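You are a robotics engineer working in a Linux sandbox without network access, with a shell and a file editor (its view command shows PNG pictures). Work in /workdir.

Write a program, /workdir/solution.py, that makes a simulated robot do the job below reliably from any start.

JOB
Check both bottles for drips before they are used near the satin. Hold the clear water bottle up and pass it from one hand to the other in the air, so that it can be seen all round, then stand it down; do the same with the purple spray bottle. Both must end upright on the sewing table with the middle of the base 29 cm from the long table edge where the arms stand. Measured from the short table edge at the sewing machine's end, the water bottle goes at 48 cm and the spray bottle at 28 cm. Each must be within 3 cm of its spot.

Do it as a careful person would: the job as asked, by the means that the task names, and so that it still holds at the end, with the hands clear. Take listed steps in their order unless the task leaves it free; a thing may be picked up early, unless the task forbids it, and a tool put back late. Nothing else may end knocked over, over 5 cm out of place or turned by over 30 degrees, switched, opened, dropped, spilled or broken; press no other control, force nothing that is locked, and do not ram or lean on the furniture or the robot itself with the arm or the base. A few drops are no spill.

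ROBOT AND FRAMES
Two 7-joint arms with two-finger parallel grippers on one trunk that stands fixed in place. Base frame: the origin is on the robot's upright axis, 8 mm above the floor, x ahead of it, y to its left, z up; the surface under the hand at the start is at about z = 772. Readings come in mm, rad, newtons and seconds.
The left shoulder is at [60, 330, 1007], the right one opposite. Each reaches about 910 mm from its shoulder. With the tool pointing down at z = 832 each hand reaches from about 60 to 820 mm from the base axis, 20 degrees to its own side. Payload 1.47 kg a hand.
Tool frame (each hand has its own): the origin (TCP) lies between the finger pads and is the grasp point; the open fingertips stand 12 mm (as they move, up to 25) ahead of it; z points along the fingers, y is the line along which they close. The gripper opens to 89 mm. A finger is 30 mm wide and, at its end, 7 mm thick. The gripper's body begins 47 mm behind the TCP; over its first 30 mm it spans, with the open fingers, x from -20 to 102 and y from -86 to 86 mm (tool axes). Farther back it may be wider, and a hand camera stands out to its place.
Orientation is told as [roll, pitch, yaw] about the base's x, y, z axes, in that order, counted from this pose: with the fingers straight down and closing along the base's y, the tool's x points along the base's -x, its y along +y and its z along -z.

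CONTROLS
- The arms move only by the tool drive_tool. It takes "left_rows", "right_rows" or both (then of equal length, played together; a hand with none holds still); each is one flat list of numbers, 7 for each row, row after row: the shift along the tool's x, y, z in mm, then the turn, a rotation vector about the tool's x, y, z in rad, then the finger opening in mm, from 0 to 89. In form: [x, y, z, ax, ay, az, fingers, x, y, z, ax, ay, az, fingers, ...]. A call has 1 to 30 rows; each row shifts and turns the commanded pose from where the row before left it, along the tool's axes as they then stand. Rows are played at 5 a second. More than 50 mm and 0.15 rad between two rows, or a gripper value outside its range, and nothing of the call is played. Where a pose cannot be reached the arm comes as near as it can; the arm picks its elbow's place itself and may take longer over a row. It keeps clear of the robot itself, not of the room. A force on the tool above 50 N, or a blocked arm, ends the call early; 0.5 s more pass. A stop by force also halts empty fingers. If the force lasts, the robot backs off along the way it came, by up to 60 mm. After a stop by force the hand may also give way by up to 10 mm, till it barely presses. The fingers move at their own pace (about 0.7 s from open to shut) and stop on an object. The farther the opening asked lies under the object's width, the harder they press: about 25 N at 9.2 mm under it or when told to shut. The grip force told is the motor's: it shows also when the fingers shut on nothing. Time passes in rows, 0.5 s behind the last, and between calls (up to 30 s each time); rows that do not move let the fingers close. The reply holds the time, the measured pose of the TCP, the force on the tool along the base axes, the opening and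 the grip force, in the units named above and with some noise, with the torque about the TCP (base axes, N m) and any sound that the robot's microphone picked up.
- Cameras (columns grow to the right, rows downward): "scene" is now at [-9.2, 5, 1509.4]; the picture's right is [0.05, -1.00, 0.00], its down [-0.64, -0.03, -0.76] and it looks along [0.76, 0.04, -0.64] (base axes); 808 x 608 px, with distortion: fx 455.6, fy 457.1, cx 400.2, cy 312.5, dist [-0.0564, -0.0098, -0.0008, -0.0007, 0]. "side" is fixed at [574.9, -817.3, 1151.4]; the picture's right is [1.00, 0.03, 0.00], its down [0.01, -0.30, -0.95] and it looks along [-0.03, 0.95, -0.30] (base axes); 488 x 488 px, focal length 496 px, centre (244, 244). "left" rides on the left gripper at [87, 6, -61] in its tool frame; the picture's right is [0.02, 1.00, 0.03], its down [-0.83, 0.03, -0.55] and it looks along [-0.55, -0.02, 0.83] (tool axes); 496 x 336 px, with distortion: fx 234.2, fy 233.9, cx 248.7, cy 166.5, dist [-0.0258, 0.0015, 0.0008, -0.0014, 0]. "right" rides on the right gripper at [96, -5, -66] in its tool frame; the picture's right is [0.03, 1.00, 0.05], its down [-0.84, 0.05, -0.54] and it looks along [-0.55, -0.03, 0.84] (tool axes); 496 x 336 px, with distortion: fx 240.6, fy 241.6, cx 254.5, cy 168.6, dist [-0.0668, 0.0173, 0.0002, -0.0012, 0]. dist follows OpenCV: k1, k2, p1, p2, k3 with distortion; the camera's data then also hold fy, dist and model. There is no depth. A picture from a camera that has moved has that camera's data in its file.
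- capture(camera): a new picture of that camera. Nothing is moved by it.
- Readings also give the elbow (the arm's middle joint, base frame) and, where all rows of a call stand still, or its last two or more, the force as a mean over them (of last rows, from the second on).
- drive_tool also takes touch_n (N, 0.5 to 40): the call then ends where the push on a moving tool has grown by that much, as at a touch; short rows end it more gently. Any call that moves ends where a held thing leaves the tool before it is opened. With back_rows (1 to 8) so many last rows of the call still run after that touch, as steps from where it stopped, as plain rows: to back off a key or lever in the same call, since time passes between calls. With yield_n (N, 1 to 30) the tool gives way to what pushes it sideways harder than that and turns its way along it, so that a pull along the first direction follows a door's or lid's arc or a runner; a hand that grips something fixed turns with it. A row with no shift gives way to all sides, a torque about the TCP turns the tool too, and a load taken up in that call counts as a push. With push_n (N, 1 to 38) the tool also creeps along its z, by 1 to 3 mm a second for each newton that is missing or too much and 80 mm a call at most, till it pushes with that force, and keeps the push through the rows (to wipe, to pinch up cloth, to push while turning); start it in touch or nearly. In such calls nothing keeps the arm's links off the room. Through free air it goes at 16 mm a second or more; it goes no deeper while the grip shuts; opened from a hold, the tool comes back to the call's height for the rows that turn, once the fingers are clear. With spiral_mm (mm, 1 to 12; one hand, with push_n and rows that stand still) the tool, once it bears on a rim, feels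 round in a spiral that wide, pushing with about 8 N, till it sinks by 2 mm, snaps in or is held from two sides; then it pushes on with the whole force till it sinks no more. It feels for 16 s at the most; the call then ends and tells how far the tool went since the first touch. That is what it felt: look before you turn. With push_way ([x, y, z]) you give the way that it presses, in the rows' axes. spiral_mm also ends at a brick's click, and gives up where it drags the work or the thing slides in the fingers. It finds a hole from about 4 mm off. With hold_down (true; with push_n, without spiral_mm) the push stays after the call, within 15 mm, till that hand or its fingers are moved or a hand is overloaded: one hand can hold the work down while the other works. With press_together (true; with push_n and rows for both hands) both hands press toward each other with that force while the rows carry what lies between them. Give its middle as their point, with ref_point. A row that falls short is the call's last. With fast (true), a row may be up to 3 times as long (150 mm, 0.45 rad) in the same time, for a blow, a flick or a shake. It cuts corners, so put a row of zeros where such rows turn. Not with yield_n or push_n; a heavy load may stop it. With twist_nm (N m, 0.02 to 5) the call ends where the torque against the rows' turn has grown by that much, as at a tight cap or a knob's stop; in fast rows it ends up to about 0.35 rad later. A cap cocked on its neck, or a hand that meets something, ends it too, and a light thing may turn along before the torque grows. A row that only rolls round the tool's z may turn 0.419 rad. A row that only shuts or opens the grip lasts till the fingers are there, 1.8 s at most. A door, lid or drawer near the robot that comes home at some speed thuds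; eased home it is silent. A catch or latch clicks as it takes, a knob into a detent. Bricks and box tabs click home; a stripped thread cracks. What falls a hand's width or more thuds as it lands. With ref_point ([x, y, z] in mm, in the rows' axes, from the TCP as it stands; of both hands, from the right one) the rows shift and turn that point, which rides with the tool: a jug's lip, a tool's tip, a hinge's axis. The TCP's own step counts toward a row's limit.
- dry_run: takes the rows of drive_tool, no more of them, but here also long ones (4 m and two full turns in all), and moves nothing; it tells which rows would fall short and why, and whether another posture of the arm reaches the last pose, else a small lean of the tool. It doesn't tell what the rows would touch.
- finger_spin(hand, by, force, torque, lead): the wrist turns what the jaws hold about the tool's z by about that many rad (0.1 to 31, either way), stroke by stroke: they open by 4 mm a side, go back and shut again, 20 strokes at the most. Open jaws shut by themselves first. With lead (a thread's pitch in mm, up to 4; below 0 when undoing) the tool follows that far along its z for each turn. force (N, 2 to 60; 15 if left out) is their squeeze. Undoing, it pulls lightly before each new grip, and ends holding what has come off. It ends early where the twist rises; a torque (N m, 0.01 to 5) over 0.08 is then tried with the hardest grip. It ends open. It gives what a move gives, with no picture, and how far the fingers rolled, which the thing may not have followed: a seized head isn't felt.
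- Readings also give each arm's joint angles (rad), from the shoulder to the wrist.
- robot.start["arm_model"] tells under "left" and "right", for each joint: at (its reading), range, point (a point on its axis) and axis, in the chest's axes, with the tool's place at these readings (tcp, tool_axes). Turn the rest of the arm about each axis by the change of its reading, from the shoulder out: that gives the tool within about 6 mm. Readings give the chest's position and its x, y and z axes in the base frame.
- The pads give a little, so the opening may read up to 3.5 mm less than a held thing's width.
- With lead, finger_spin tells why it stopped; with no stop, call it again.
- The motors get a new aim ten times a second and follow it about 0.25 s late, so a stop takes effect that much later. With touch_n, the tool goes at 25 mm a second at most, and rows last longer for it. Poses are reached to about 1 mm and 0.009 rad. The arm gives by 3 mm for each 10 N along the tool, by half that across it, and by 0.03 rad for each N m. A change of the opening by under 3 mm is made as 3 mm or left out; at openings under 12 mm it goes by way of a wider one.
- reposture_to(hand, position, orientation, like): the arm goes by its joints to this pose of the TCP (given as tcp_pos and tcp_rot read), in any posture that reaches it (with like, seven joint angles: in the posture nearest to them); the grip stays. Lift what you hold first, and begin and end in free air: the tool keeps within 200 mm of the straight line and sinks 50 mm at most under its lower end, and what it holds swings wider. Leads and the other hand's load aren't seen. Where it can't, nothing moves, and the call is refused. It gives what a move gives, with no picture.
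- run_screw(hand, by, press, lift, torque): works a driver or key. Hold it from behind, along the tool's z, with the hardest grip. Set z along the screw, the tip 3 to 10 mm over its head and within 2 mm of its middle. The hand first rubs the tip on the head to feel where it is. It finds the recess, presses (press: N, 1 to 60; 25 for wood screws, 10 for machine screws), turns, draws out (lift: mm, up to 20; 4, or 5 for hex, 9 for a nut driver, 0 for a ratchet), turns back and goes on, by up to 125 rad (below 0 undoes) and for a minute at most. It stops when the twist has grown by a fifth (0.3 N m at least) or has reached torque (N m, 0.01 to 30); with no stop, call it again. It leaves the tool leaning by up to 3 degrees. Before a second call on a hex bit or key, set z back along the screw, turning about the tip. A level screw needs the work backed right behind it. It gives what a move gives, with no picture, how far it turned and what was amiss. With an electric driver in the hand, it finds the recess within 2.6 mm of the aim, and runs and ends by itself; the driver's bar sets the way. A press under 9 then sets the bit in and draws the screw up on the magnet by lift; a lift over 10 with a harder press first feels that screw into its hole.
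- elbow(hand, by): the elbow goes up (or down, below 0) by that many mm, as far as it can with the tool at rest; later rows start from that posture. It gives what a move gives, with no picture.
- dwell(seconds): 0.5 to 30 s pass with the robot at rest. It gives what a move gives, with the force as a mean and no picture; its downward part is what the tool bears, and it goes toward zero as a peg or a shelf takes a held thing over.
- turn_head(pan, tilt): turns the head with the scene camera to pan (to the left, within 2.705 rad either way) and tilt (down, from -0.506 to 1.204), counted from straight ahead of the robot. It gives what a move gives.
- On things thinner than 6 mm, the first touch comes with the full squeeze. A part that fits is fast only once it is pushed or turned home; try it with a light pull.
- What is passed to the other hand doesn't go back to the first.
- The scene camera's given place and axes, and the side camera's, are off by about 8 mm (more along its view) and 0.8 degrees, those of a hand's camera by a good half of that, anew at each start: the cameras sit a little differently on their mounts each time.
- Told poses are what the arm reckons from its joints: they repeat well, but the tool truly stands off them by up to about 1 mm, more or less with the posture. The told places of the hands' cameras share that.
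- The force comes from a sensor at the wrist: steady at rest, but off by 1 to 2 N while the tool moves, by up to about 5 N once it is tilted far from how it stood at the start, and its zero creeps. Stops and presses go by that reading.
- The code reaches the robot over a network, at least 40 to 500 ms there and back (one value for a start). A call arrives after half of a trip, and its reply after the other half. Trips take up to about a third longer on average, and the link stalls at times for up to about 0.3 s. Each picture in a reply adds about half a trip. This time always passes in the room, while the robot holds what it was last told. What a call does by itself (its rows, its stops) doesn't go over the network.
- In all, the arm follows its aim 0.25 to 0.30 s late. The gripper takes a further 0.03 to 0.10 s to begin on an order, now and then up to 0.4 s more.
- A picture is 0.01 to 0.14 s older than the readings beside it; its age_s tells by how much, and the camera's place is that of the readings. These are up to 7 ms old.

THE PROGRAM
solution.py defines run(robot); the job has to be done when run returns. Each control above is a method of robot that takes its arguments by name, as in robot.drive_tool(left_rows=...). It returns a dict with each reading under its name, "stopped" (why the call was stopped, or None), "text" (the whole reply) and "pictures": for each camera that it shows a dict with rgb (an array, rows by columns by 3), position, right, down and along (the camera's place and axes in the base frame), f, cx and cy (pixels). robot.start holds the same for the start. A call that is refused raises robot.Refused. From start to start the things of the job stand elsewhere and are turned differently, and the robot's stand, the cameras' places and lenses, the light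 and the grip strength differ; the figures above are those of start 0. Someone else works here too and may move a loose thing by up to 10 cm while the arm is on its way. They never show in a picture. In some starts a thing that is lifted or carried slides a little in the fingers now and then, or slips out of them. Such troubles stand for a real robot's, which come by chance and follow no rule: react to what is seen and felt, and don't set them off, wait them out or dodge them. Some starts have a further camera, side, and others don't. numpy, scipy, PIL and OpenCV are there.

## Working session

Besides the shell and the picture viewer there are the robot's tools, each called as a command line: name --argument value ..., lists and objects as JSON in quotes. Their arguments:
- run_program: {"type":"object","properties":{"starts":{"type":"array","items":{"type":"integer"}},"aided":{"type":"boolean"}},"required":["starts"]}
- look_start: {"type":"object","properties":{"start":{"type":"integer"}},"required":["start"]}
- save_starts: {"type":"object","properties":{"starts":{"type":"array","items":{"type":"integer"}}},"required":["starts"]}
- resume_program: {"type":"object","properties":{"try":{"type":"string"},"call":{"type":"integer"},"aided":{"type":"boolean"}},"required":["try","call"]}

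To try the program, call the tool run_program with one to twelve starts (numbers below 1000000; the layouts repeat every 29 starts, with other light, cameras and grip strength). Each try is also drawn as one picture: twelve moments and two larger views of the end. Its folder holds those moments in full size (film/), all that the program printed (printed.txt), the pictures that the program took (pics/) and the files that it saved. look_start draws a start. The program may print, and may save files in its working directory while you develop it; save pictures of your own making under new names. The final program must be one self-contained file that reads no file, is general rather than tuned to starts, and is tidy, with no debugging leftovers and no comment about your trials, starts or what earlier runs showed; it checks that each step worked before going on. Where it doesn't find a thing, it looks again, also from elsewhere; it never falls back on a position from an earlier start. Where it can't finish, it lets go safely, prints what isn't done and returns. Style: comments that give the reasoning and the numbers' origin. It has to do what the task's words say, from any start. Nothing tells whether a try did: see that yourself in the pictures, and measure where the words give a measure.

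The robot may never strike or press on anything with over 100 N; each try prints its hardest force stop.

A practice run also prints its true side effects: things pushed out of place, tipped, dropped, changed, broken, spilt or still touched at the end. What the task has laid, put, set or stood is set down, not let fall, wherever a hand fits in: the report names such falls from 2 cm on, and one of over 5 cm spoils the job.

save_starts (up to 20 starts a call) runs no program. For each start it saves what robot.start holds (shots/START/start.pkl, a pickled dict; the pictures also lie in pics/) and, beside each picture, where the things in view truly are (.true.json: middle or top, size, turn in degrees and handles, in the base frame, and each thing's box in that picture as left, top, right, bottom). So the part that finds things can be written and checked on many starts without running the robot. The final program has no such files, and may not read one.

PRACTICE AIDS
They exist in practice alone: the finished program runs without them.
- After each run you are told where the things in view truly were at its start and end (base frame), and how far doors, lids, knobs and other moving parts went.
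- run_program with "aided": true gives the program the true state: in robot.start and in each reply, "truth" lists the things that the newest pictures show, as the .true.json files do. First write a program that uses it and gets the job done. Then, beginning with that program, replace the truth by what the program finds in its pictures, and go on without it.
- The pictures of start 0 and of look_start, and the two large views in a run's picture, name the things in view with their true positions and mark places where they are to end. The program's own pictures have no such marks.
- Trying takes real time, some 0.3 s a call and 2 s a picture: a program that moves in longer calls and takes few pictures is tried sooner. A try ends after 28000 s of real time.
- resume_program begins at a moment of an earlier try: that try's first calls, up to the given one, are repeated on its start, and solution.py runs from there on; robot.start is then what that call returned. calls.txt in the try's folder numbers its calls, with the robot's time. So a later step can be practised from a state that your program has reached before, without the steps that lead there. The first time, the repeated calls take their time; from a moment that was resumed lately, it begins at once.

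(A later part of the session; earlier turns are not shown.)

```bash
cd /workdir; cat src/00_doc.py src/10_geometry.py src/20_arm.py
```

```text
"""Pass the water bottle, then the spray bottle, from hand to hand and stand each on its spot.

The robot measures the table's edges, and then works in rounds: it looks where both bottles
are, does the first thing that is still lacking, and takes its hands out of the way again. So
a bottle that was moved, slipped out or ended off its spot is simply taken up in the next round.
Lengths are in mm; a pose is a 4 x 4 matrix, in the base frame unless another is named.
"""
import itertools
import warnings
from collections import namedtuple
from contextlib import suppress
from functools import cached_property

import cv2
import numpy as np
from scipy.optimize import least_squares
from scipy.spatial.transform import Rotation

SIDES = ("left", "right")
CAMERAS = ("scene", *SIDES)
OTHER = {"left": "right", "right": "left"}
UP = np.array([0.0, 0.0, 1.0])
TOOL_DOWN = np.diag([-1.0, 1.0, -1.0])  # the tool's axes at roll = pitch = yaw = 0
OPEN = 89.0
# From the long and the short edge: beyond stand the spools and the machine, and the reach ends.
WORKING_PART = (720.0, 900.0)


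class Trouble(Exception):
    """A step did not work; the text says what was seen or felt."""


# ----------------------------------------------------------------- geometry

def pose(position, axes=np.eye(3)):
    out = np.eye(4)
    out[:3, :3], out[:3, 3] = axes, position
    return out


def upright(position, yaw):
    return pose(position, Rotation.from_rotvec(UP * yaw).as_matrix())


def aim(heading, pitch):
    """Tool axes for fingers that point along a heading and dip by a pitch (degrees).

    The fingers close along a level line, and the camera is on top.
    """
    h, p = np.radians([heading, pitch])
    z = np.array([np.cos(h) * np.cos(p), np.sin(h) * np.cos(p), -np.sin(p)])
    x = np.array([np.cos(h) * np.sin(p), np.sin(h) * np.sin(p), np.cos(p)])
    return np.column_stack([x, np.cross(z, x), z])


def shifted(poses, by):
    out = np.array(poses)
    out[..., :3, 3] += by
    return out


def spread(axes, positions):
    return shifted(np.tile(pose(0, axes), (len(positions), 1, 1)), positions)


def scaled(poses, scales):
    out = np.array(poses)
    out[:, :3, :3] *= np.reshape(scales, (-1, 1, 1))
    return out


def backed(poses, distance):
    """Tool poses drawn back along the fingers."""
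    return shifted(poses, -distance * poses[..., :3, 2])


def placed(poses, points):
    """Points (n, 3) or balls (n, 4; the last is the radius) of a frame, in the base frame."""
    out = np.broadcast_to(points, poses.shape[:-2] + points.shape).astype(float)
    out[..., :3] = points[:, :3] @ np.swapaxes(poses[..., :3, :3], -1, -2) + poses[..., None, :3, 3]
    return out


def unit(vectors):
    return vectors / np.maximum(np.linalg.norm(vectors, axis=-1, keepdims=True), 1e-9)


def difference(start, end):
    """Shift and rotation vector (base axes) that lead from start to end."""
    turn = end[..., :3, :3] @ np.swapaxes(start[..., :3, :3], -1, -2)
    return end[..., :3, 3] - start[..., :3, 3], Rotation.from_matrix(turn).as_rotvec()


def between(start, end, step_mm, step_rad, eased=False):
    """Poses along the straight way from start (left out) to end."""
    shift, turn = difference(start, end)
    steps = max(np.linalg.norm(shift, axis=-1).max() / step_mm,
                np.linalg.norm(turn, axis=-1).max() / step_rad)
    count = int(steps * (np.pi / 2 if eased else 1)) + 1  # a cosine ramp peaks at pi/2 its mean
    out = []
    for share in np.arange(1, count + 1) / count:
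        share = (1 - np.cos(np.pi * share)) / 2 if eased else share
        step = shifted(start, share * shift)
        step[..., :3, :3] = Rotation.from_rotvec(share * turn).as_matrix() @ start[..., :3, :3]
        out.append(step)
    return out


def gap_between(balls, others):
    """Smallest gap between two sets of balls, (..., n, 4) and (..., m, 4)."""
    a, b = balls[..., :3], others[..., :3]
    squared = ((a * a).sum(-1)[..., :, None] + (b * b).sum(-1)[..., None, :]
               - 2 * a @ np.swapaxes(b, -1, -2))
    gaps = np.sqrt(np.maximum(squared, 0)) - balls[..., :, None, 3] - others[..., None, :, 3]
    return gaps.min(axis=(-1, -2), initial=np.inf)


class Table(namedtuple("Table", "corner yaw")):
    """The table top, by its corner at the sewing machine's end of the robot's edge."""

    @property
    def height(self):
        return self.corner[2]

    @property
    def axes(self):
        """Rows: away from the long edge, and away from the short edge."""
        c, s = np.cos(self.yaw), np.sin(self.yaw)
        return np.array([[c, s, 0.0], [s, -c, 0.0]])

    def point(self, distances):
        return self.corner + np.asarray(distances, float) @ self.axes

    def distances(self, points):
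        return (points - self.corner) @ self.axes.T

    def grid(self, along, across, heading=0.0):
        """Points on the part of the top where the arms work, in steps along and across a heading."""
        steps = np.meshgrid(np.arange(-1200, 1200, along), np.arange(-1200, 1200, across))
        points = Table(self.corner, heading).point(np.stack(steps, -1).reshape(-1, 2))
        distances = self.distances(points)
        return points[((distances > 0) & (distances < WORKING_PART)).all(1)]


# ------------------------------------------------------------- the arm model

# The robot does not keep its links off the room, so the program does: the hand and arm are
# covered with balls (x, y, z, radius), sized from the gripper's data and pictures of the robot.
FINGER_BALLS = np.array([(0, side * y, z, r) for side in (1, -1)
                         for y, z, r in ((49, 0, 16), (52, -28, 16), (66, -62, 20))], float)
HAND_BALLS = np.array([
    (0, 0, -70, 24), (0, 30, -72, 26), (0, -30, -72, 26), (0, 15, -108, 38), (0, -15, -108, 38),
    (0, 0, -160, 48),                       # flange
    (92, 0, -76, 22), (60, 0, -100, 12),    # camera and its rod
    (-50, 0, -106, 20)], float)             # box under the hand
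WRIST_BALLS = np.array([(0, 0, -200, 48), (0, 0, -245, 52)], float)
TRUNK_BALLS = np.array([(-50, 0, z, 70) for z in range(800, 1600, 100)], float)
NO_BALLS = np.zeros((0, 4))


class Arm:
    """Kinematics of one arm, for many postures (n, 7) at once."""

    def __init__(self, start, side):
        model = start["arm_model"][side]
        self.side = side
        self.chest = pose(start["chest position"], np.transpose(start["chest axes"]))
        self.tool = pose(model["tcp"], Rotation.from_matrix(np.transpose(model["tool_axes"])).as_matrix())
        self.at = np.array(model["at"])
        self.low, self.high = np.transpose(model["range"])
        self.points = np.array(model["point"])
        self.axes = unit(np.array(model["axis"]))
        self.mirror = 1.0 if side == "left" else -1.0
        self.rng = np.random.default_rng(0)  # a second search tries other postures than the first

    def frames(self, joints):
        """The tool's pose, and a point and the direction of each joint's axis."""
        frame = np.tile(self.chest, (len(joints), 1, 1))
        points, axes = [], []
        for point, axis, angle in zip(self.points, self.axes, (joints - self.at).T):
            points.append(frame[:, :3, :3] @ point + frame[:, :3, 3])
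            axes.append(frame[:, :3, :3] @ axis)
            turn = np.tile(np.eye(4), (len(joints), 1, 1))
            turn[:, :3, :3] = Rotation.from_rotvec(angle[:, None] * axis).as_matrix()
            turn[:, :3, 3] = point - turn[:, :3, :3] @ point
            frame = frame @ turn
        return frame @ self.tool, np.stack(points, 1), np.stack(axes, 1)

    def reach(self, joints, goals, rounds):
        """Least joint motion toward the goals, which is also how drive_tool moves the arm.

        Gives the postures and their miss in mm (a radian counts as the hand's 250 mm length).
        """
        for done in range(rounds + 1):
            tool, points, axes = self.frames(joints)
            shift, turn = difference(tool, goals)
            miss = np.hstack([shift, 250 * turn])
            if done == rounds:
                return joints, np.linalg.norm(miss, axis=1)
            columns = np.concatenate([np.cross(axes, tool[:, None, :3, 3] - points), 250 * axes], 2)
            damped = np.swapaxes(columns, 1, 2) @ columns + 25 * np.eye(6)
            step = (columns @ np.linalg.solve(damped, miss[..., None]))[..., 0]
            joints = joints + step / np.maximum(1, np.abs(step).max(1, keepdims=True) / 0.5)

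    def postures(self, goals, tries=40):
        """Postures with the elbow up or out that reach the goals, and each one's goal number."""
        seeds = self.rng.uniform((-1.2, -0.7, -1.4, 0.6, -2.9, -1.2, -2.9),
                                 (1.5, 1.4, 1.4, 2.6, 2.9, 2.2, 2.9), (len(goals) * tries, 7))
        number = np.repeat(np.arange(len(goals)), tries)
        joints, miss = self.reach(seeds, goals[number], 25)
        middle = (self.low + self.high) / 2
        joints = (joints - middle + np.pi) % (2 * np.pi) - np.pi + middle
        plain = (np.abs(joints[:, [0, 2]]).max(1) < 1.7) & (joints[:, 1] > -0.9)
        good = (miss < 1) & (self.play(joints) > 0) & plain
        return joints[good], number[good]

    def play(self, joints):
        """Radians left to the nearest joint stop, less a reserve.

        The elbow is straight at 0.4 rad, which counts as a stop too.
        """
        to_stop = np.minimum(joints - self.low, self.high - joints).min(-1)
        return np.minimum(to_stop, joints[..., 3] - 0.4) - 0.12

    def balls(self, joints):
        """Balls round the hand and forearm, and round the upper arm and its post."""
        tool, points, axes = self.frames(joints)
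        shoulder, upper, elbow, wrist = (points[:, k] for k in (0, 2, 3, 4))
        back = self.mirror * axes[:, 4]     # from the wrist up the forearm
        aside = self.mirror * axes[:, 5]    # the forearm bows out this way to hold the wrist

        def stack(parts):
            return np.stack([np.column_stack([p, np.full(len(p), r)]) for p, r in parts], 1)

        # The forearm's radii hold 10 mm extra, since its place is only foreseen, not commanded.
        forearm = stack([(wrist + a * aside + b * back, r) for a, b, r in (
            (0, 0, 56), (55, 0, 56), (68, 60, 48), (45, 120, 52),
            (0, 180, 58), (0, 260, 58), (0, 340, 60))])
        # The elbow's and the shoulder's housings are drums along their joints' axes.
        inner = stack([(elbow + way * 55 * axes[:, 3], 62) for way in (1, -1)]
                      + [(shoulder + way * 80 * axes[:, 1], 72) for way in (1, 0, -1)]
                      + [((shoulder + upper) / 2, 62), (shoulder - 110 * UP, 65), (shoulder - 200 * UP, 65)])
        hand = placed(tool, np.vstack([FINGER_BALLS, HAND_BALLS, WRIST_BALLS]))
        return tool, hand, forearm, inner

    def body(self, posture):
        return np.concatenate(self.balls(posture[None])[1:], 1)[0]

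    def room(self, joints, floor, obstacles, load=NO_BALLS):
        """How much room each posture leaves, in mm; below zero it may touch something.

        The table's height is known well, so a gap to it counts three times. 0.01 rad of
        joint play counts as a millimetre. load: balls of a held thing, in the tool's frame.
        """
        tool, hand, forearm, inner = self.balls(joints)
        outer = np.concatenate([hand, forearm, inner[:, :2]], 1)
        return np.min([3 * ((outer[..., 2] - outer[..., 3]).min(1) - floor),
                       gap_between(np.concatenate([outer, placed(tool, load)], 1), obstacles),
                       gap_between(outer, TRUNK_BALLS),
                       gap_between(hand, inner),
                       100 * self.play(joints)], 0)

    def follow(self, joints, stages, floor, obstacles, load=NO_BALLS):
        """Foresee straight tool moves, stage by stage: the last postures and the least room on the way."""
        room = np.full(len(joints), np.inf)
        for goals in stages:
            for step in between(self.frames(joints)[0], goals, 30, 0.15):
                joints, miss = self.reach(joints, step, 2)
                room = np.minimum(room, np.where(miss < 2, self.room(joints, floor, obstacles, load), -99))
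        return joints, room

    def route(self, start, end, floor, obstacles):
        """Postures that lead, by even joint motion, from start to end with room to spare."""
        ends = self.room(np.array([start, end]), floor, obstacles)
        share = np.linspace(0, 1, 25)[1:, None, None]
        # 30 mm of room is asked for, but near an end only as much as that end has.
        wanted = np.minimum(30, np.r_[ends[0] + 60 * share[:, 0], ends[1] + 60 * (1 - share[:, 0])] - 5)
        best = None
        for scatter, count in ((0.0, 1), (0.3, 100), (0.7, 300)):
            via = (start + end) / 2 + scatter * self.rng.normal(size=(count, 7))
            path = np.concatenate([start + share * (via - start), via + share * (end - via)])
            room = self.room(path.reshape(-1, 7), floor, obstacles).reshape(-1, count)
            lack = np.maximum(0, wanted - room).max(0)
            k = np.argmin(lack + np.abs(via - start).sum(1) + np.abs(via - end).sum(1))
            if best is None or lack[k] < best[0]:
                best = lack[k], room[:, k].min(), [via[k], end] if scatter else [end]
            if best[0] < 5:
                break
        if best[1] < min(0, ends.min() - 5):
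            raise Trouble("no clear way for the arm was found")
        return best[2]
```

```bash
cd /workdir; cat src/25_views.py
```

```text
# ------------------------------------------------------------------- pictures

class View:
    """A picture without its lens distortion, and where it shows the room and not the robot."""

    def __init__(self, camera, picture, robot_balls, mount):
        self.camera = camera
        self.told = np.array([picture[key] for key in ("position", "right", "down", "along")], float)
        self.seat(mount)
        self.focal = picture["f"]
        self.lens = np.array([[self.focal, 0, picture["cx"]],
                              [0, picture.get("fy", self.focal), picture["cy"]], [0, 0, 1]])
        distortion = np.array(picture.get("dist", np.zeros(5)), float)
        raw = np.ascontiguousarray(picture["rgb"], np.float32)
        maps = cv2.initUndistortRectifyMap(self.lens, distortion, None, self.lens,
                                           raw.shape[1::-1], cv2.CV_32FC1)
        self.rgb = np.clip(cv2.remap(raw, *maps, cv2.INTER_CUBIC, borderMode=cv2.BORDER_REPLICATE), 0, 255)
        self.grey = self.rgb.mean(2)
        self.clear = np.ones_like(self.grey)
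        self.hide(robot_balls)

    def seat(self, mount):
        """Correct the camera's told place by a shift (mm) and a turn (degrees) in its own axes."""
        self.eye = self.told[0] + mount[:3] @ self.told[1:]
        self.axes = Rotation.from_rotvec(mount[3:], degrees=True).as_matrix() @ self.told[1:]

    def hide(self, balls):
        """Count the part of the picture that these balls cover as not seen."""
        turn = np.linspace(0, 2 * np.pi, 16, endpoint=False)[:, None]
        for *centre, radius in balls:
            sight = centre - self.eye
            if sight @ self.axes[2] > 1.2 * radius:
                across = unit(np.cross(sight, self.axes[1]))
                rim = np.cos(turn) * across + np.sin(turn) * np.cross(unit(sight), across)
                cv2.fillConvexPoly(self.clear, self.project(centre + radius * rim).astype(np.int32), 0)

    def project(self, points):
        seen = (points - self.eye.astype(points.dtype)) @ (self.lens @ self.axes).T.astype(points.dtype)
        return seen[..., :2] / np.maximum(seen[..., 2:], 1)

    def on_plane(self, pixels, height):
        rays = np.column_stack([pixels, np.ones(len(pixels))]) @ np.linalg.inv(self.lens @ self.axes).T
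        return self.eye + rays * (height - self.eye[2]) / rays[:, 2:]

    @cached_property
    def edges(self):
        """Edge directions as (cos, sin) of twice the angle, so that light and dark sides count alike.

        Any edge well over the picture's grain counts fully: the clear bottle's are faint. The
        mean of the surroundings is taken off, so that broad shading, as on satin, counts nothing.
        """
        smooth = cv2.GaussianBlur(self.grey, (0, 0), 0.7)
        dx, dy = (cv2.Scharr(smooth, -1, *order, scale=1 / 32) for order in ((1, 0), (0, 1)))
        energy = dx * dx + dy * dy
        grain = np.percentile(np.append(energy[(self.grey > 50) & (self.grey < 250)], 0.1), 25)
        field = cv2.GaussianBlur(np.dstack([dy * dy - dx * dx, -2 * dx * dy, energy]), (0, 0), 0.7)
        field = field[..., :2] / (field[..., 2:] + 12 * grain + 0.5)
        return (field - cv2.GaussianBlur(field, (0, 0), 4)) * self.clear[..., None]

    @cached_property
    def colours(self):
        """For each pixel: is it seen, is it the spray bottle's purple, is it orange."""
        # The table and walls are near white, which takes out the light's and the camera's cast.
        light = self.grey >= np.percentile(self.grey, 60)
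        red, green, blue = np.moveaxis(self.rgb / np.maximum(np.median(self.rgb[light], 0), 1), 2, 0)
        purple = ((blue - green > 0.25 * blue + 0.04) & (red - green > 0.15 * (blue - green))
                  & (red < blue)).astype(np.uint8)
        purple = cv2.morphologyEx(purple, cv2.MORPH_OPEN, np.ones((3, 3), np.uint8))
        orange = (red - blue > 0.42 * red + 0.04) & (np.abs(green - blue - 0.52 * (red - blue)) < 0.26 * (red - blue))
        layers = np.dstack([np.ones_like(red), purple, orange]) * self.clear[..., None]
        return cv2.GaussianBlur(layers.astype(np.float32), (0, 0), 1.0)


def sample(image, pixels):
    """The image at pixels (..., 2), and zero outside it."""
    flat = pixels.reshape(-1, pixels.shape[-2], 2).astype(np.float32)
    parts = [cv2.remap(image, flat[k:k + 30000], None, cv2.INTER_LINEAR)  # remap's size limit
             for k in range(0, len(flat), 30000)]
    return np.concatenate(parts).reshape(pixels.shape[:-1] + image.shape[2:])


# ------------------------------------------------------------------ the table

def edge_steps(view, points, inward):
    """How much lighter it is just inside than just outside the points, against the table's white."""
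    white = np.percentile(view.grey, 85)
    level = np.dstack([np.minimum(view.grey / white, 1), view.clear]).astype(np.float32)
    inside, outside = (sample(level, view.project(points + way * inward)) for way in (1, -1))
    return (inside[..., 0] - outside[..., 0]) * (inside[..., 1] * outside[..., 1] > 0.99)


def rough_table(views, height):
    """Try all lines for the two edges, at right angles, where the light top meets the dark floor."""
    best = (0.0, None)
    for yaw in np.radians(np.arange(-20, 20.1, 1)):
        frame = Table(height * UP, yaw)
        found = []
        for edge, offsets, extent in ((0, np.arange(100, 450, 4), np.arange(-400, 200, 10)),
                                      (1, np.arange(-650, -100, 4), np.arange(350, 800, 10))):
            grid = np.stack(np.meshgrid(offsets, extent, indexing="ij")[::1 - 2 * edge], -1)
            steps = sum(edge_steps(view, frame.point(grid), 12 * frame.axes[edge]).mean(1)
                        for view in views) / len(views)
            found.append((steps.max(), offsets[steps.argmax()]))
        strength, corner = np.transpose(found)
        if strength.min() > 0.15 and strength.sum() > best[0]:
            best = strength.sum(), Table(frame.point(corner), yaw)
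    return best[1]


def exact_table(views, table):
    """Fit both edges to the steepest fall of brightness across them; None if one isn't seen."""
    across = np.arange(-30, 30.1, 0.5)
    rims = []
    for edge, extent in ((0, np.arange(30, 850, 10)), (1, np.arange(30, 500, 5))):
        points = table.point(np.stack(np.meshgrid(across, extent)[::1 - 2 * edge], -1))
        found = []
        for view in views:
            steps = edge_steps(view, points, 3 * table.axes[edge])
            found.append(points[np.arange(len(points)), steps.argmax(1)][steps.max(1) > 0.2])
        rims.append(np.vstack(found))

    def misses(values):
        trial = Table(np.array([*values[:2], table.height]), values[2] / 500)
        return [trial.distances(rim)[:, edge] for edge, rim in enumerate(rims)]

    if min(len(rim) for rim in rims) < 20:
        return None
    values = least_squares(lambda v: np.concatenate(misses(v)), [*table.corner[:2], 500 * table.yaw],
                           loss="soft_l1", f_scale=3).x
    if max(np.median(np.abs(miss)) for miss in misses(values)) > 6:
        return None
    return Table(np.array([*values[:2], table.height]), values[2] / 500)


def shared_marks(views, table):
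    """Corners of flat things that two views both show: (view, pixels, other view, its pixels).

    Laid onto the table's plane, all views of a flat thing look alike; things that stand up don't.
    """
    cell, patch, reach = 2.0, 11, 20  # mm for a cell; a patch's half size and the search, in cells
    grid = table.point(np.stack(np.meshgrid(np.arange(-80, 800, cell), np.arange(-80, 1100, cell)), -1))
    flats = []
    for view in views:
        pixels = view.project(grid).astype(np.float32)
        flat = cv2.GaussianBlur(sample(view.grey, pixels), (0, 0), 1.0)
        seen = cv2.erode((sample(view.clear, pixels) > 0.99).astype(np.uint8), np.ones((2 * patch + 5,) * 2))
        rim = patch + reach + 1
        flats.append((view, pixels, flat, np.pad(seen[rim:-rim, rim:-rim], rim)))
    marks = []
    for (view, pixels, flat, seen), (other, other_pixels, other_flat, other_seen) in itertools.combinations(flats, 2):
        corners = cv2.goodFeaturesToTrack(flat, 80, 0.03, 8, mask=seen & other_seen, blockSize=7)
        pairs = []
        for x, y in [] if corners is None else corners[:, 0].astype(int):
            fit = cv2.matchTemplate(other_flat[y - rim + 1:y + rim, x - rim + 1:x + rim],
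                                    flat[y - patch:y + patch + 1, x - patch:x + patch + 1], cv2.TM_CCOEFF_NORMED)
            fine = cv2.resize(fit, None, fx=5, fy=5, interpolation=cv2.INTER_LANCZOS4)
            _, likeness, _, peak = cv2.minMaxLoc(fine)
            if likeness > 0.9:
                there = (x, y) + (np.array(peak) - 2) / 5 - reach
                pairs.append((pixels[y, x], sample(other_pixels, there[None])[0]))
        if pairs:
            here, there = np.swapaxes(pairs, 0, 1)
            marks.append((view, here, other, there))
    return marks


def calibrate(views, table):
    """The table's height and each camera's mount error, such that all views agree on the marks."""
    marks = shared_marks(views, table)
    cameras = sorted({view.camera for view in views})
    # The robot's data: the scene camera is off by about 8 mm (more along its view) and 0.8
    # degrees, a hand's by a good half of that, and the table's height by 10 mm.
    usual = np.array([np.array((8, 8, 12, 0.8, 0.8, 0.8)) * (1 if c == "scene" else 0.6) for c in cameras])

    def apply(values):
        mounts = dict(zip(cameras, usual * values[1:].reshape(-1, 6)))
        for view in views:
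            view.seat(mounts[view.camera])
        return table.height + 10 * values[0], mounts

    def misses(values, slack):
        height = apply(values)[0]
        apart = np.vstack([np.zeros((0, 3))] + [view.on_plane(here, height) - other.on_plane(there, height)
                                                for view, here, other, there in marks])[:, :2]
        # Marks that miss by much more than the slack are false or not flat, and stop counting.
        return np.append(apart / np.sqrt(slack ** 2 + (apart ** 2).sum(1, keepdims=True)), 0.5 * values)

    values = np.zeros(1 + usual.size)
    for slack in (12.0, 5.0, 2.0):
        values = least_squares(misses, values, args=(slack,), max_nfev=30).x
    return apply(values)
```

```bash
cd /workdir; cat src/30_bottles.py src/40_plan.py
```

```text
# ---------------------------------------------------------------- the bottles

def climb(rate, steps, rounds=40):
    """The values near zero that rate best: try steps all round, and halve them when none helps."""
    ways = np.array(list(itertools.product(*[(0, -step, step) if step else (0,) for step in steps])))
    values, size = np.zeros(len(steps)), 1.0
    for _ in range(rounds):
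        ratings = rate(values + size * ways)
        best = ratings.argmax()
        values = values + size * ways[best]
        size /= 2 if best == 0 else 1
        if size < 0.1:
            break
    return values, float(ratings[best])


def lying(heading, face=1):
    """Axes of a bottle on its side, with its top toward the heading and its y up (or down)."""
    top = np.array([np.cos(heading), np.sin(heading), 0.0])
    return np.column_stack([np.cross(face * UP, top), face * UP, top])


MIDDLE = 90 * UP  # about that of either bottle, in its frame
Sighting = namedtuple("Sighting", "rating pose scale")
# A way to hold a bottle on the table: its pose there, the tool's pose in its frame, and its width
# between the fingers.
Hold = namedtuple("Hold", "stand grip width")


class Bottle:
    """A bottle's frame has its origin in the middle of the base and z up its axis.

    Its shape is measured from close pictures; where it is comes from the cameras alone.
    """

    def __init__(self):
        self.pose = None
        self.scale = 1.0
        self.hand = None  # the one that held it last
        self.passed = False

    @property
    def balls(self):
        return self.BALLS * self.scale

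    @property
    def stands(self):
        return self.pose[2, 2] > 0.9

    def distance(self, other):
        """How far any part of the bottle would be from where it is, if it had the other pose."""
        return np.linalg.norm(placed(other, self.balls) - placed(self.pose, self.balls), axis=1).max()

    def rate(self, views, poses):
        """The sum over the views of how well the bottle fits at each of the poses."""
        return np.concatenate([sum(self.match(view, poses[k:k + 20000]) for view in views)
                               for k in range(0, len(poses), 20000)])

    def fit(self, views, start, frame, steps):
        """The best pose near start. steps: three shifts and three turns in the frame, and the scale."""
        def trials(values):
            nudges = np.tile(np.eye(4), (len(values), 1, 1))
            nudges[:, :3, 3], nudges[:, :3, :3] = values[:, :3], Rotation.from_rotvec(values[:, 3:6]).as_matrix()
            return frame @ nudges @ np.linalg.inv(frame) @ start, self.scale + values[:, 6]

        values, rating = climb(lambda values: self.rate(views, scaled(*trials(values))), steps)
        return Sighting(rating, *(part[0] for part in trials(values[None])))

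    def search(self, views, guesses, steps):
        """The best fit from the best few guesses, and how well guesses rate far from it."""
        ratings = self.rate(views, scaled(guesses, self.scale))
        marks = placed(guesses, np.array([MIDDLE, (60, 0, 200)]))
        untried = np.ones(len(guesses), bool)
        sightings = []
        while len(sightings) < self.RIVALS and untried.any():
            k = np.where(untried, ratings, -np.inf).argmax()
            sightings.append(self.fit(views, guesses[k], guesses[k] @ pose(MIDDLE), steps))
            untried &= np.abs(marks - marks[k]).max((1, 2)) > 25
        best = max(sightings, key=lambda sighting: sighting.rating)
        far = np.linalg.norm(marks[:, 0] - placed(best.pose, MIDDLE[None]), axis=1) > 150
        return best, ratings[far].max(initial=0)

    def lying_holds(self, leaning=False):
        """From above across a lying bottle; a hand that leans (toward its top, aside) reaches farther.

        The camera is on the top's side, unless the lean would bring it down on the bottle.
        """
        pitches, leans = ((-35, -15, 6, 35), (-10, 0, 10)) if leaning else ((0, 6, 12), (0,))
        face = np.sign(self.pose[2, 1])
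        height, rise, width = self.scale * np.array(self.WAIST)
        return [Hold(self.pose, pose((0, face * rise, height), aim(lean - 90 * face, pitch))
                     @ upright(0, np.pi * (pitch > 15)), width) for pitch in pitches for lean in leans]


class WaterBottle(Bottle):
    """It has no colour, so it is found by the direction of the faint edges along its outline."""
    name = "water bottle"
    spot = (290.0, 480.0)  # from the long and the short edge, as the job asks
    BALLS = np.array([(0, 0, z, r) for z, r in (
        (25, 35), (55, 34), (85, 34), (115, 34), (148, 26), (175, 18), (196, 19))], float)
    PROFILE = np.array([(0, 29.5), (120, 29.5), (135, 27.5), (180, 13), (189, 15.5), (206, 15.5)])
    # Rims that show as arcs (height, radius, half angle): the cap's top and foot, the water's top.
    RIMS = ((205.5, 15.0, np.pi), (188.0, 15.5, 1.2), (53.0, 28.5, np.pi))
    # Where it is held when it lies: how far up its axis, how far over that (so that the fingertips
    # stay a centimetre off the table), and its width there.
    WAIST = (90, 3, 59)
    RIVALS = 8   # how many of the best guesses are fitted
    SHUT = 48.0  # its thin wall gives, and is then squeezed with about 17 N

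    def holds(self):
        """The body is round, so any heading on the robot's side of it will do.

        Its straight part ends 130 mm up: the 30 mm wide fingers of both hands fit on it, one
        pair above the other.
        """
        if not self.stands:
            return self.lying_holds()
        return [Hold(upright(self.pose[:3, 3], yaw), pose((-5, 0, 114), aim(0, pitch)), 59)
                for yaw in np.radians(np.arange(-120, 121, 10)) for pitch in (5, 15)]

    def take(self, stand):
        """The second hand's hold: the fingers dip enough for the wrist to clear the table."""
        return Hold(stand, pose((5, 0, 62), aim(180, 15)), 59)

    def sight(self, views, table, fallen):
        """The fit that stands well out from all others on the table, or None."""
        # An outline is about 5 mm wide at the cameras' distance, which sets the grids' steps.
        best, chance = self.search(views, spread(np.eye(3), table.grid(4, 4)), (3, 3, 0, 0, 0, 0, 0))
        if fallen and best.rating < 1.8 * chance:
            guesses = [spread(lying(heading), table.grid(25, 5, heading) + 29.5 * UP) @ pose(-MIDDLE)
                       for heading in np.radians(np.arange(0, 360, 5))]
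            best, chance = self.search(views, np.vstack(guesses), (3, 0, 8, 0, 0.04, 0, 0))
        return best if best.rating >= 1.8 * chance else None

    def match(self, view, poses):
        """How well bottles at these poses fit a view: 0 by chance, 1 at best."""
        bases, axes = poses[:, :3, 3], poses[:, :3, 2]
        to_eye = view.eye - bases
        rise = (to_eye * axes).sum(1, keepdims=True)
        front = to_eye - rise * axes
        away = np.linalg.norm(front, axis=1, keepdims=True) + 1e-6
        z = np.tile(np.r_[np.arange(10, 176, 7.5), 193, 198, 203], 2)
        radius = np.interp(z, *self.PROFILE.T)
        slope = np.interp(z + 1, *self.PROFILE.T) - radius
        # The outline runs where the line of sight grazes the wall, this far round from the front.
        grazing = (radius + slope * (rise - z)) / away
        cos = np.clip(grazing, -1, 1)
        sin = np.sqrt(1 - cos * cos) * np.repeat((1, -1), len(z) // 2)
        points = [np.stack(np.broadcast_arrays(radius * cos, radius * sin, z), -1)]
        ways = [np.stack(np.broadcast_arrays(slope * cos, slope * sin, 1.0), -1)]
        for height, radius, half in self.RIMS if axes[0, 2] > 0.7 else self.RIMS[:2]:
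            turn = np.linspace(-half, half, int(radius * half / 3), endpoint=False)
            c, s = np.cos(turn), np.sin(turn)
            points.append(np.tile(np.column_stack([radius * c, radius * s, 0 * c + height]), (len(bases), 1, 1)))
            ways.append(np.tile(np.column_stack([-s, c, 0 * c]), (len(bases), 1, 1)))
        frame = np.stack([front / away, np.cross(axes, front / away), axes], 1).astype(np.float32)
        points = np.concatenate(points, 1, dtype=np.float32) @ frame + bases[:, None].astype(np.float32)
        pixels = view.project(points)
        ahead = view.project(points + np.concatenate(ways, 1, dtype=np.float32) @ frame) - pixels
        dx, dy = ahead[..., 0], ahead[..., 1]
        seen = sample(view.edges, pixels)
        agree = (seen[..., 0] * (dx * dx - dy * dy) + seen[..., 1] * 2 * dx * dy) / (dx * dx + dy * dy + 1e-9)
        agree[:, :len(z)] *= np.abs(grazing) < 1
        return agree.mean(1)


class SprayBottle(Bottle):
    """It is found by its purple body and orange fittings. Its x points along the nozzle."""
    name = "spray bottle"
    spot = (290.0, 280.0)
    HEIGHT = 230.0  # at scale 1
    HEAD = [(-33, 0, 195, 14), (-22, 0, 213, 20), (3, 0, 213, 20), (28, 0, 215, 18)]
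    BALLS = np.array([(x, 0, z, 30) for x in (-16, 16) for z in (22, 52, 80)] + HEAD + [
        (0, 0, 112, 30), (0, 0, 145, 17), (0, 0, 174, 20),                  # shoulder to collar
        (50, 0, 215, 14), (38, 0, 187, 11), (43, 0, 163, 11)], float)       # nozzle, trigger
    # Parts as stacks of ovals: height, x of the middle, half width, half thickness.
    BODY = ((0, 0, 38, 23), (6, 0, 42, 26.5), (72, 0, 42, 26.5), (90, 0, 39, 25),
            (115, 0, 28, 20), (142, 0, 14, 13.5), (163, 0, 13.5, 13.5))
    FITTINGS = (((163, 0, 17, 17), (183, 0, 17, 17), (184, 0, 11, 11), (194, 0, 11, 11)),  # collar
                ((206, 51, 8, 9), (225, 51, 8, 9), (226, 51, 1, 1)),                       # nozzle
                ((153, 42, 4, 7), (170, 44, 4, 7), (200, 36, 5, 7)))                       # trigger
    WAIST = (116, 7, 62)  # lying, it is too wide for the hand save at the shoulder, where it balances
    RIVALS = 3
    SHUT = 10.0  # it is stiff and weighs 6 N, so it gets the full squeeze

    def __init__(self):
        super().__init__()
        points, normals = self.skin(self.BODY, 7)
        plain = (np.abs(points[:, 0]) > 32) | (points[:, 2] > 68)  # the labels cover the rest
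        self.purple = points[plain], normals[plain]
        self.labels = points[~plain], normals[~plain]
        self.orange = [np.vstack(part) for part in zip(*(self.skin(f, 6) for f in self.FITTINGS))]

    @staticmethod
    def skin(ovals, spacing):
        """Patches of a part's surface: their middles, and their normals times their areas."""
        ovals = np.array(ovals, float)
        points, normals = [], []
        for low, high in zip(ovals, ovals[1:]):
            rings = np.linspace(low, high, int(np.abs(high - low).max() / spacing) + 2)
            turn = np.linspace(0, 2 * np.pi, int(np.pi * (low[2] + low[3]) / spacing) + 3)
            z, x, a, b = rings.T[..., None]
            net = np.stack(np.broadcast_arrays(x + a * np.cos(turn), b * np.sin(turn), z), -1)
            points.append((net[1:, 1:] + net[:-1, :-1] + net[1:, :-1] + net[:-1, 1:]).reshape(-1, 3) / 4)
            normals.append(np.cross(net[1:, 1:] - net[:-1, :-1], net[1:, :-1] - net[:-1, 1:]).reshape(-1, 3) / 2)
        return np.vstack(points), np.vstack(normals)

    def holds(self):
        """From above by the flat sides of the head, from which the bottle hangs straight.

        The tips end over the collar, and the fingers stay 20 mm behind the trigger.
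        """
        if not self.stands:
            return self.lying_holds()
        return [Hold(self.pose, pose((-4, 0, self.HEIGHT * self.scale - 12), aim(heading, pitch)), 25 * self.scale)
                for heading, pitch in ((0, 45), (0, 70), (180, 85), (180, 65))]

    def take(self, stand):
        """The second hand's hold: on the wide faces, from behind, so its camera misses the trigger."""
        return Hold(stand, pose((-12, 0, 75), aim(0, 8)), 53 * self.scale)

    def sight(self, views, table, fallen):
        """The best fit round the views' purple patches, or None unless two views bear it out."""
        patches = []
        for view in views:
            _, _, sizes, middles = cv2.connectedComponentsWithStats((view.colours[..., 1] > 0.5).astype(np.uint8))
            if len(sizes) > 1:
                patches.append((view, middles[[1 + sizes[1:, cv2.CC_STAT_AREA].argmax()]]))
        if not patches:
            return None

        def around_patches(height, attitudes, steps):  # the purple's middle is 80 mm up the bottle
            guesses = [pose(view.on_plane(pixel, table.height + height)[0], axes) @ pose(-80 * UP)
                       for view, pixel in patches for axes in attitudes]
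            return self.search(views, np.array(guesses), steps)[0]

        angles = np.radians(np.arange(0, 360, 15))
        best = around_patches(80, [upright(0, yaw)[:3, :3] for yaw in angles], (6, 6, 0, 0, 0, 0.15, 0.03))
        if fallen:
            attitudes = [lying(heading, face) for heading in angles for face in (1, -1)]
            best = max(best, around_patches(26 * self.scale, attitudes, (6, 0, 6, 0.04, 0.1, 0, 0)),
                       key=lambda sighting: sighting.rating)
        return best if best.rating > 1 else None

    def match(self, view, poses):
        """How well bottles at these poses (with the scale in them) fit a view, from 0 to 1."""
        eyes = placed(np.linalg.inv(poses), view.eye[None])
        head = np.array(self.HEAD, float)

        def cover(points, normals):
            """Pixels that the patches fill: in all, purple ones and orange ones."""
            sight = eyes - points
            far = np.linalg.norm(sight, axis=-1)
            sight /= far[..., None]
            area = np.maximum((sight * normals).sum(-1), 0) * (view.focal / far) ** 2
            for *centre, radius in head:  # the white head hides what is behind it
                along = (sight * (centre - points)).sum(-1)
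                beside = np.sqrt(np.maximum(((centre - points) ** 2).sum(-1) - np.maximum(along, 0) ** 2, 0))
                area *= np.clip((beside - radius) / 5 + 1, 0, 1)
            pixels = view.project(placed(poses, points))
            slant = ((pixels - view.lens[:2, 2]) ** 2).sum(-1) / view.focal ** 2
            return (sample(view.colours, pixels) * (area * (1 + slant) ** 1.5)[..., None]).sum(1).T

        body, purple, hidden = cover(*self.purple)
        on_labels = cover(*self.labels)[1]
        fittings, covered, orange = cover(*self.orange)
        overlap = 2 * (purple + on_labels) / (body - hidden + on_labels + view.colours[..., 1].sum() + 50)
        return 0.75 * overlap + 0.25 * orange / (fittings + 10)


# ------------------------------------------------------------------ planning

STANDOFF = 90.0   # from here the fingertips are 45 mm short of a bottle, and it fills the picture
LIFT = 100.0      # bottles and hands rise and sink straight by this much, clear of what lies about
AMPLE = 40.0      # more room than this round an arm is no further gain

# One hand's part: its hold, and the arm's postures on coming to the bottle on the table and to
# the bottle in the air, and while it holds the bottle there.
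Part = namedtuple("Part", "room side hold near_table near_air holding")
NO_PART = Part(-np.inf, *[None] * 5)


def best_postures(arm, holds, floor, obstacles):
    """The eight roomiest ways for an arm to hold a bottle on the table, and to come and go there.

    Gives for each the hold, the postures at the bottle and on coming to it, and the room.
    """
    tools = np.array([hold.stand @ hold.grip for hold in holds])
    joints, number = arm.postures(tools)
    if not len(joints):
        return []
    back = backed(tools[number], STANDOFF)
    near, room = arm.follow(joints, [tools[number], back, shifted(back, LIFT * UP)], floor, obstacles)
    chosen = []
    for k in np.argsort(-room):
        if room[k] > 0 and len(chosen) < 8 and all(np.abs(joints[k] - joints[c]).max() > 0.5 for c in chosen):
            chosen.append(k)
    return [(holds[number[k]], joints[k], near[k], room[k]) for k in chosen]


def best_parts(arm, bottle, holds, ends, floor, obstacles, lift=LIFT, sink=0):
    """For each of the bottle's end poses, the best part that takes it there from the table.

    The bottle rises by lift, goes straight to sink above its end and down; the hand draws back.
    """
    best = [NO_PART] * len(ends)
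    for hold, start, near_table, start_room in best_postures(arm, holds, floor, obstacles):
        tools = ends @ hold.grip
        lifted, lift_room = arm.follow(start[None], [shifted(hold.stand @ hold.grip, lift * UP)[None]], floor, obstacles)
        holding, way_room = arm.follow(np.repeat(lifted, len(ends), 0), [shifted(tools, sink * UP), tools],
                                       floor, obstacles, placed(np.linalg.inv(hold.grip), bottle.balls))
        near_air, back_room = arm.follow(holding, [backed(tools, STANDOFF)], floor, obstacles)
        for k, room in enumerate(np.minimum(np.minimum(way_room, back_room), min(start_room, *lift_room))):
            if room > best[k].room:
                best[k] = Part(room, arm.side, hold, near_table, near_air[k], holding[k])
    return best


def all_round(position):
    return np.array([upright(position, yaw) for yaw in np.radians(np.arange(0, 360, 15))])


def plan_pass(hands, side, table, bottle, obstacles):
    """Ways to pass the bottle from this hand: a score, both hands' parts and its pose in the air."""
    giver, taker = hands.arms[side], hands.arms[OTHER[side]]
    takes = [bottle.take(stand) for stand in all_round(table.point(bottle.spot))]
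    heading = np.arctan2(takes[0].grip[1, 2], takes[0].grip[0, 2])
    # The bottle is held up over the bare part of the table, well inside its edges. With no turn,
    # the taking hand points across the robot, toward the other arm.
    options = list(itertools.product((180, 280, 380, 480), (160, 230, 300), np.radians((-30, 0, 30, 60, 90))))
    airs = np.array([upright(table.point((250, along)) + height * UP, taker.mirror * (turn - np.pi / 2) - heading)
                     for along, height, turn in options])
    # Where the bottles are fetched, small things up to 20 mm high lie about.
    giving = best_parts(giver, bottle, bottle.holds(), airs, table.height + 20,
                        np.vstack([obstacles, hands.body(taker.side)]))
    taking = best_parts(taker, bottle, takes, airs, table.height, np.vstack([obstacles, hands.body(giver.side)]))
    for (along, height, turn), air, give, take in zip(options, airs, giving, taking):
        if min(give.room, take.room) > 0:
            # The fingers pass close by design; the rest of the two arms has to stay apart.
            meetings = (give.holding, take.near_air), (give.holding, take.holding), (give.near_air, take.holding)
            apart = min(gap_between(giver.body(one)[len(FINGER_BALLS):], taker.body(other)[len(FINGER_BALLS):])
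                        for one, other in meetings)
            room = min(give.room, take.room, apart, AMPLE)
            # By choice: not very high, little turned, and a bottle's length from the other bottle.
            beside = min(gap_between(np.append(table.point((250, along)), 0)[None], obstacles), 200)
            if room > 0:
                yield room - height / 20 - 3 * abs(turn) + beside / 20, (give, take, air)


def one_handed(hands, side, table, bottle, obstacles, holds, ends):
    """Ways for one hand to take the bottle to one of the ends: a score, its part, the lift, the end."""
    obstacles = np.vstack([obstacles, hands.body(OTHER[side])])
    for lift in (LIFT, 3 * LIFT):  # the second goes over the other bottle's top
        parts = best_parts(hands.arms[side], bottle, holds, ends, table.height, obstacles, lift, lift)
        for part, end in zip(parts, ends):
            if part.room > 0:
                yield min(part.room, AMPLE) - lift / 20, (part, lift, end)


def plan_stand(hands, side, table, bottle, obstacles):
    """Ways to stand the bottle on its spot; the hand leans over a lying one only if it has to."""
    stands = all_round(table.point(bottle.spot))
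    ways = list(one_handed(hands, side, table, bottle, obstacles, bottle.holds(), stands))
    if not bottle.stands and all(score < 10 for score, _ in ways):
        leaning = one_handed(hands, side, table, bottle, obstacles, bottle.lying_holds(leaning=True), stands)
        ways += [(score - 25, way) for score, way in leaning]
    return ways


def plan_nearer(hands, side, table, bottle, obstacles):
    """Ways to bring a lying bottle, as it is, to where the hands can stand it up."""
    centred = shifted(bottle.pose, -np.append(placed(bottle.pose, MIDDLE[None])[0, :2], table.height))
    ends = np.vstack([all_round(table.point((200, along)))[::3] @ centred for along in (180, 330, 630)])
    return one_handed(hands, side, table, bottle, obstacles, bottle.lying_holds(leaning=True), ends)
```

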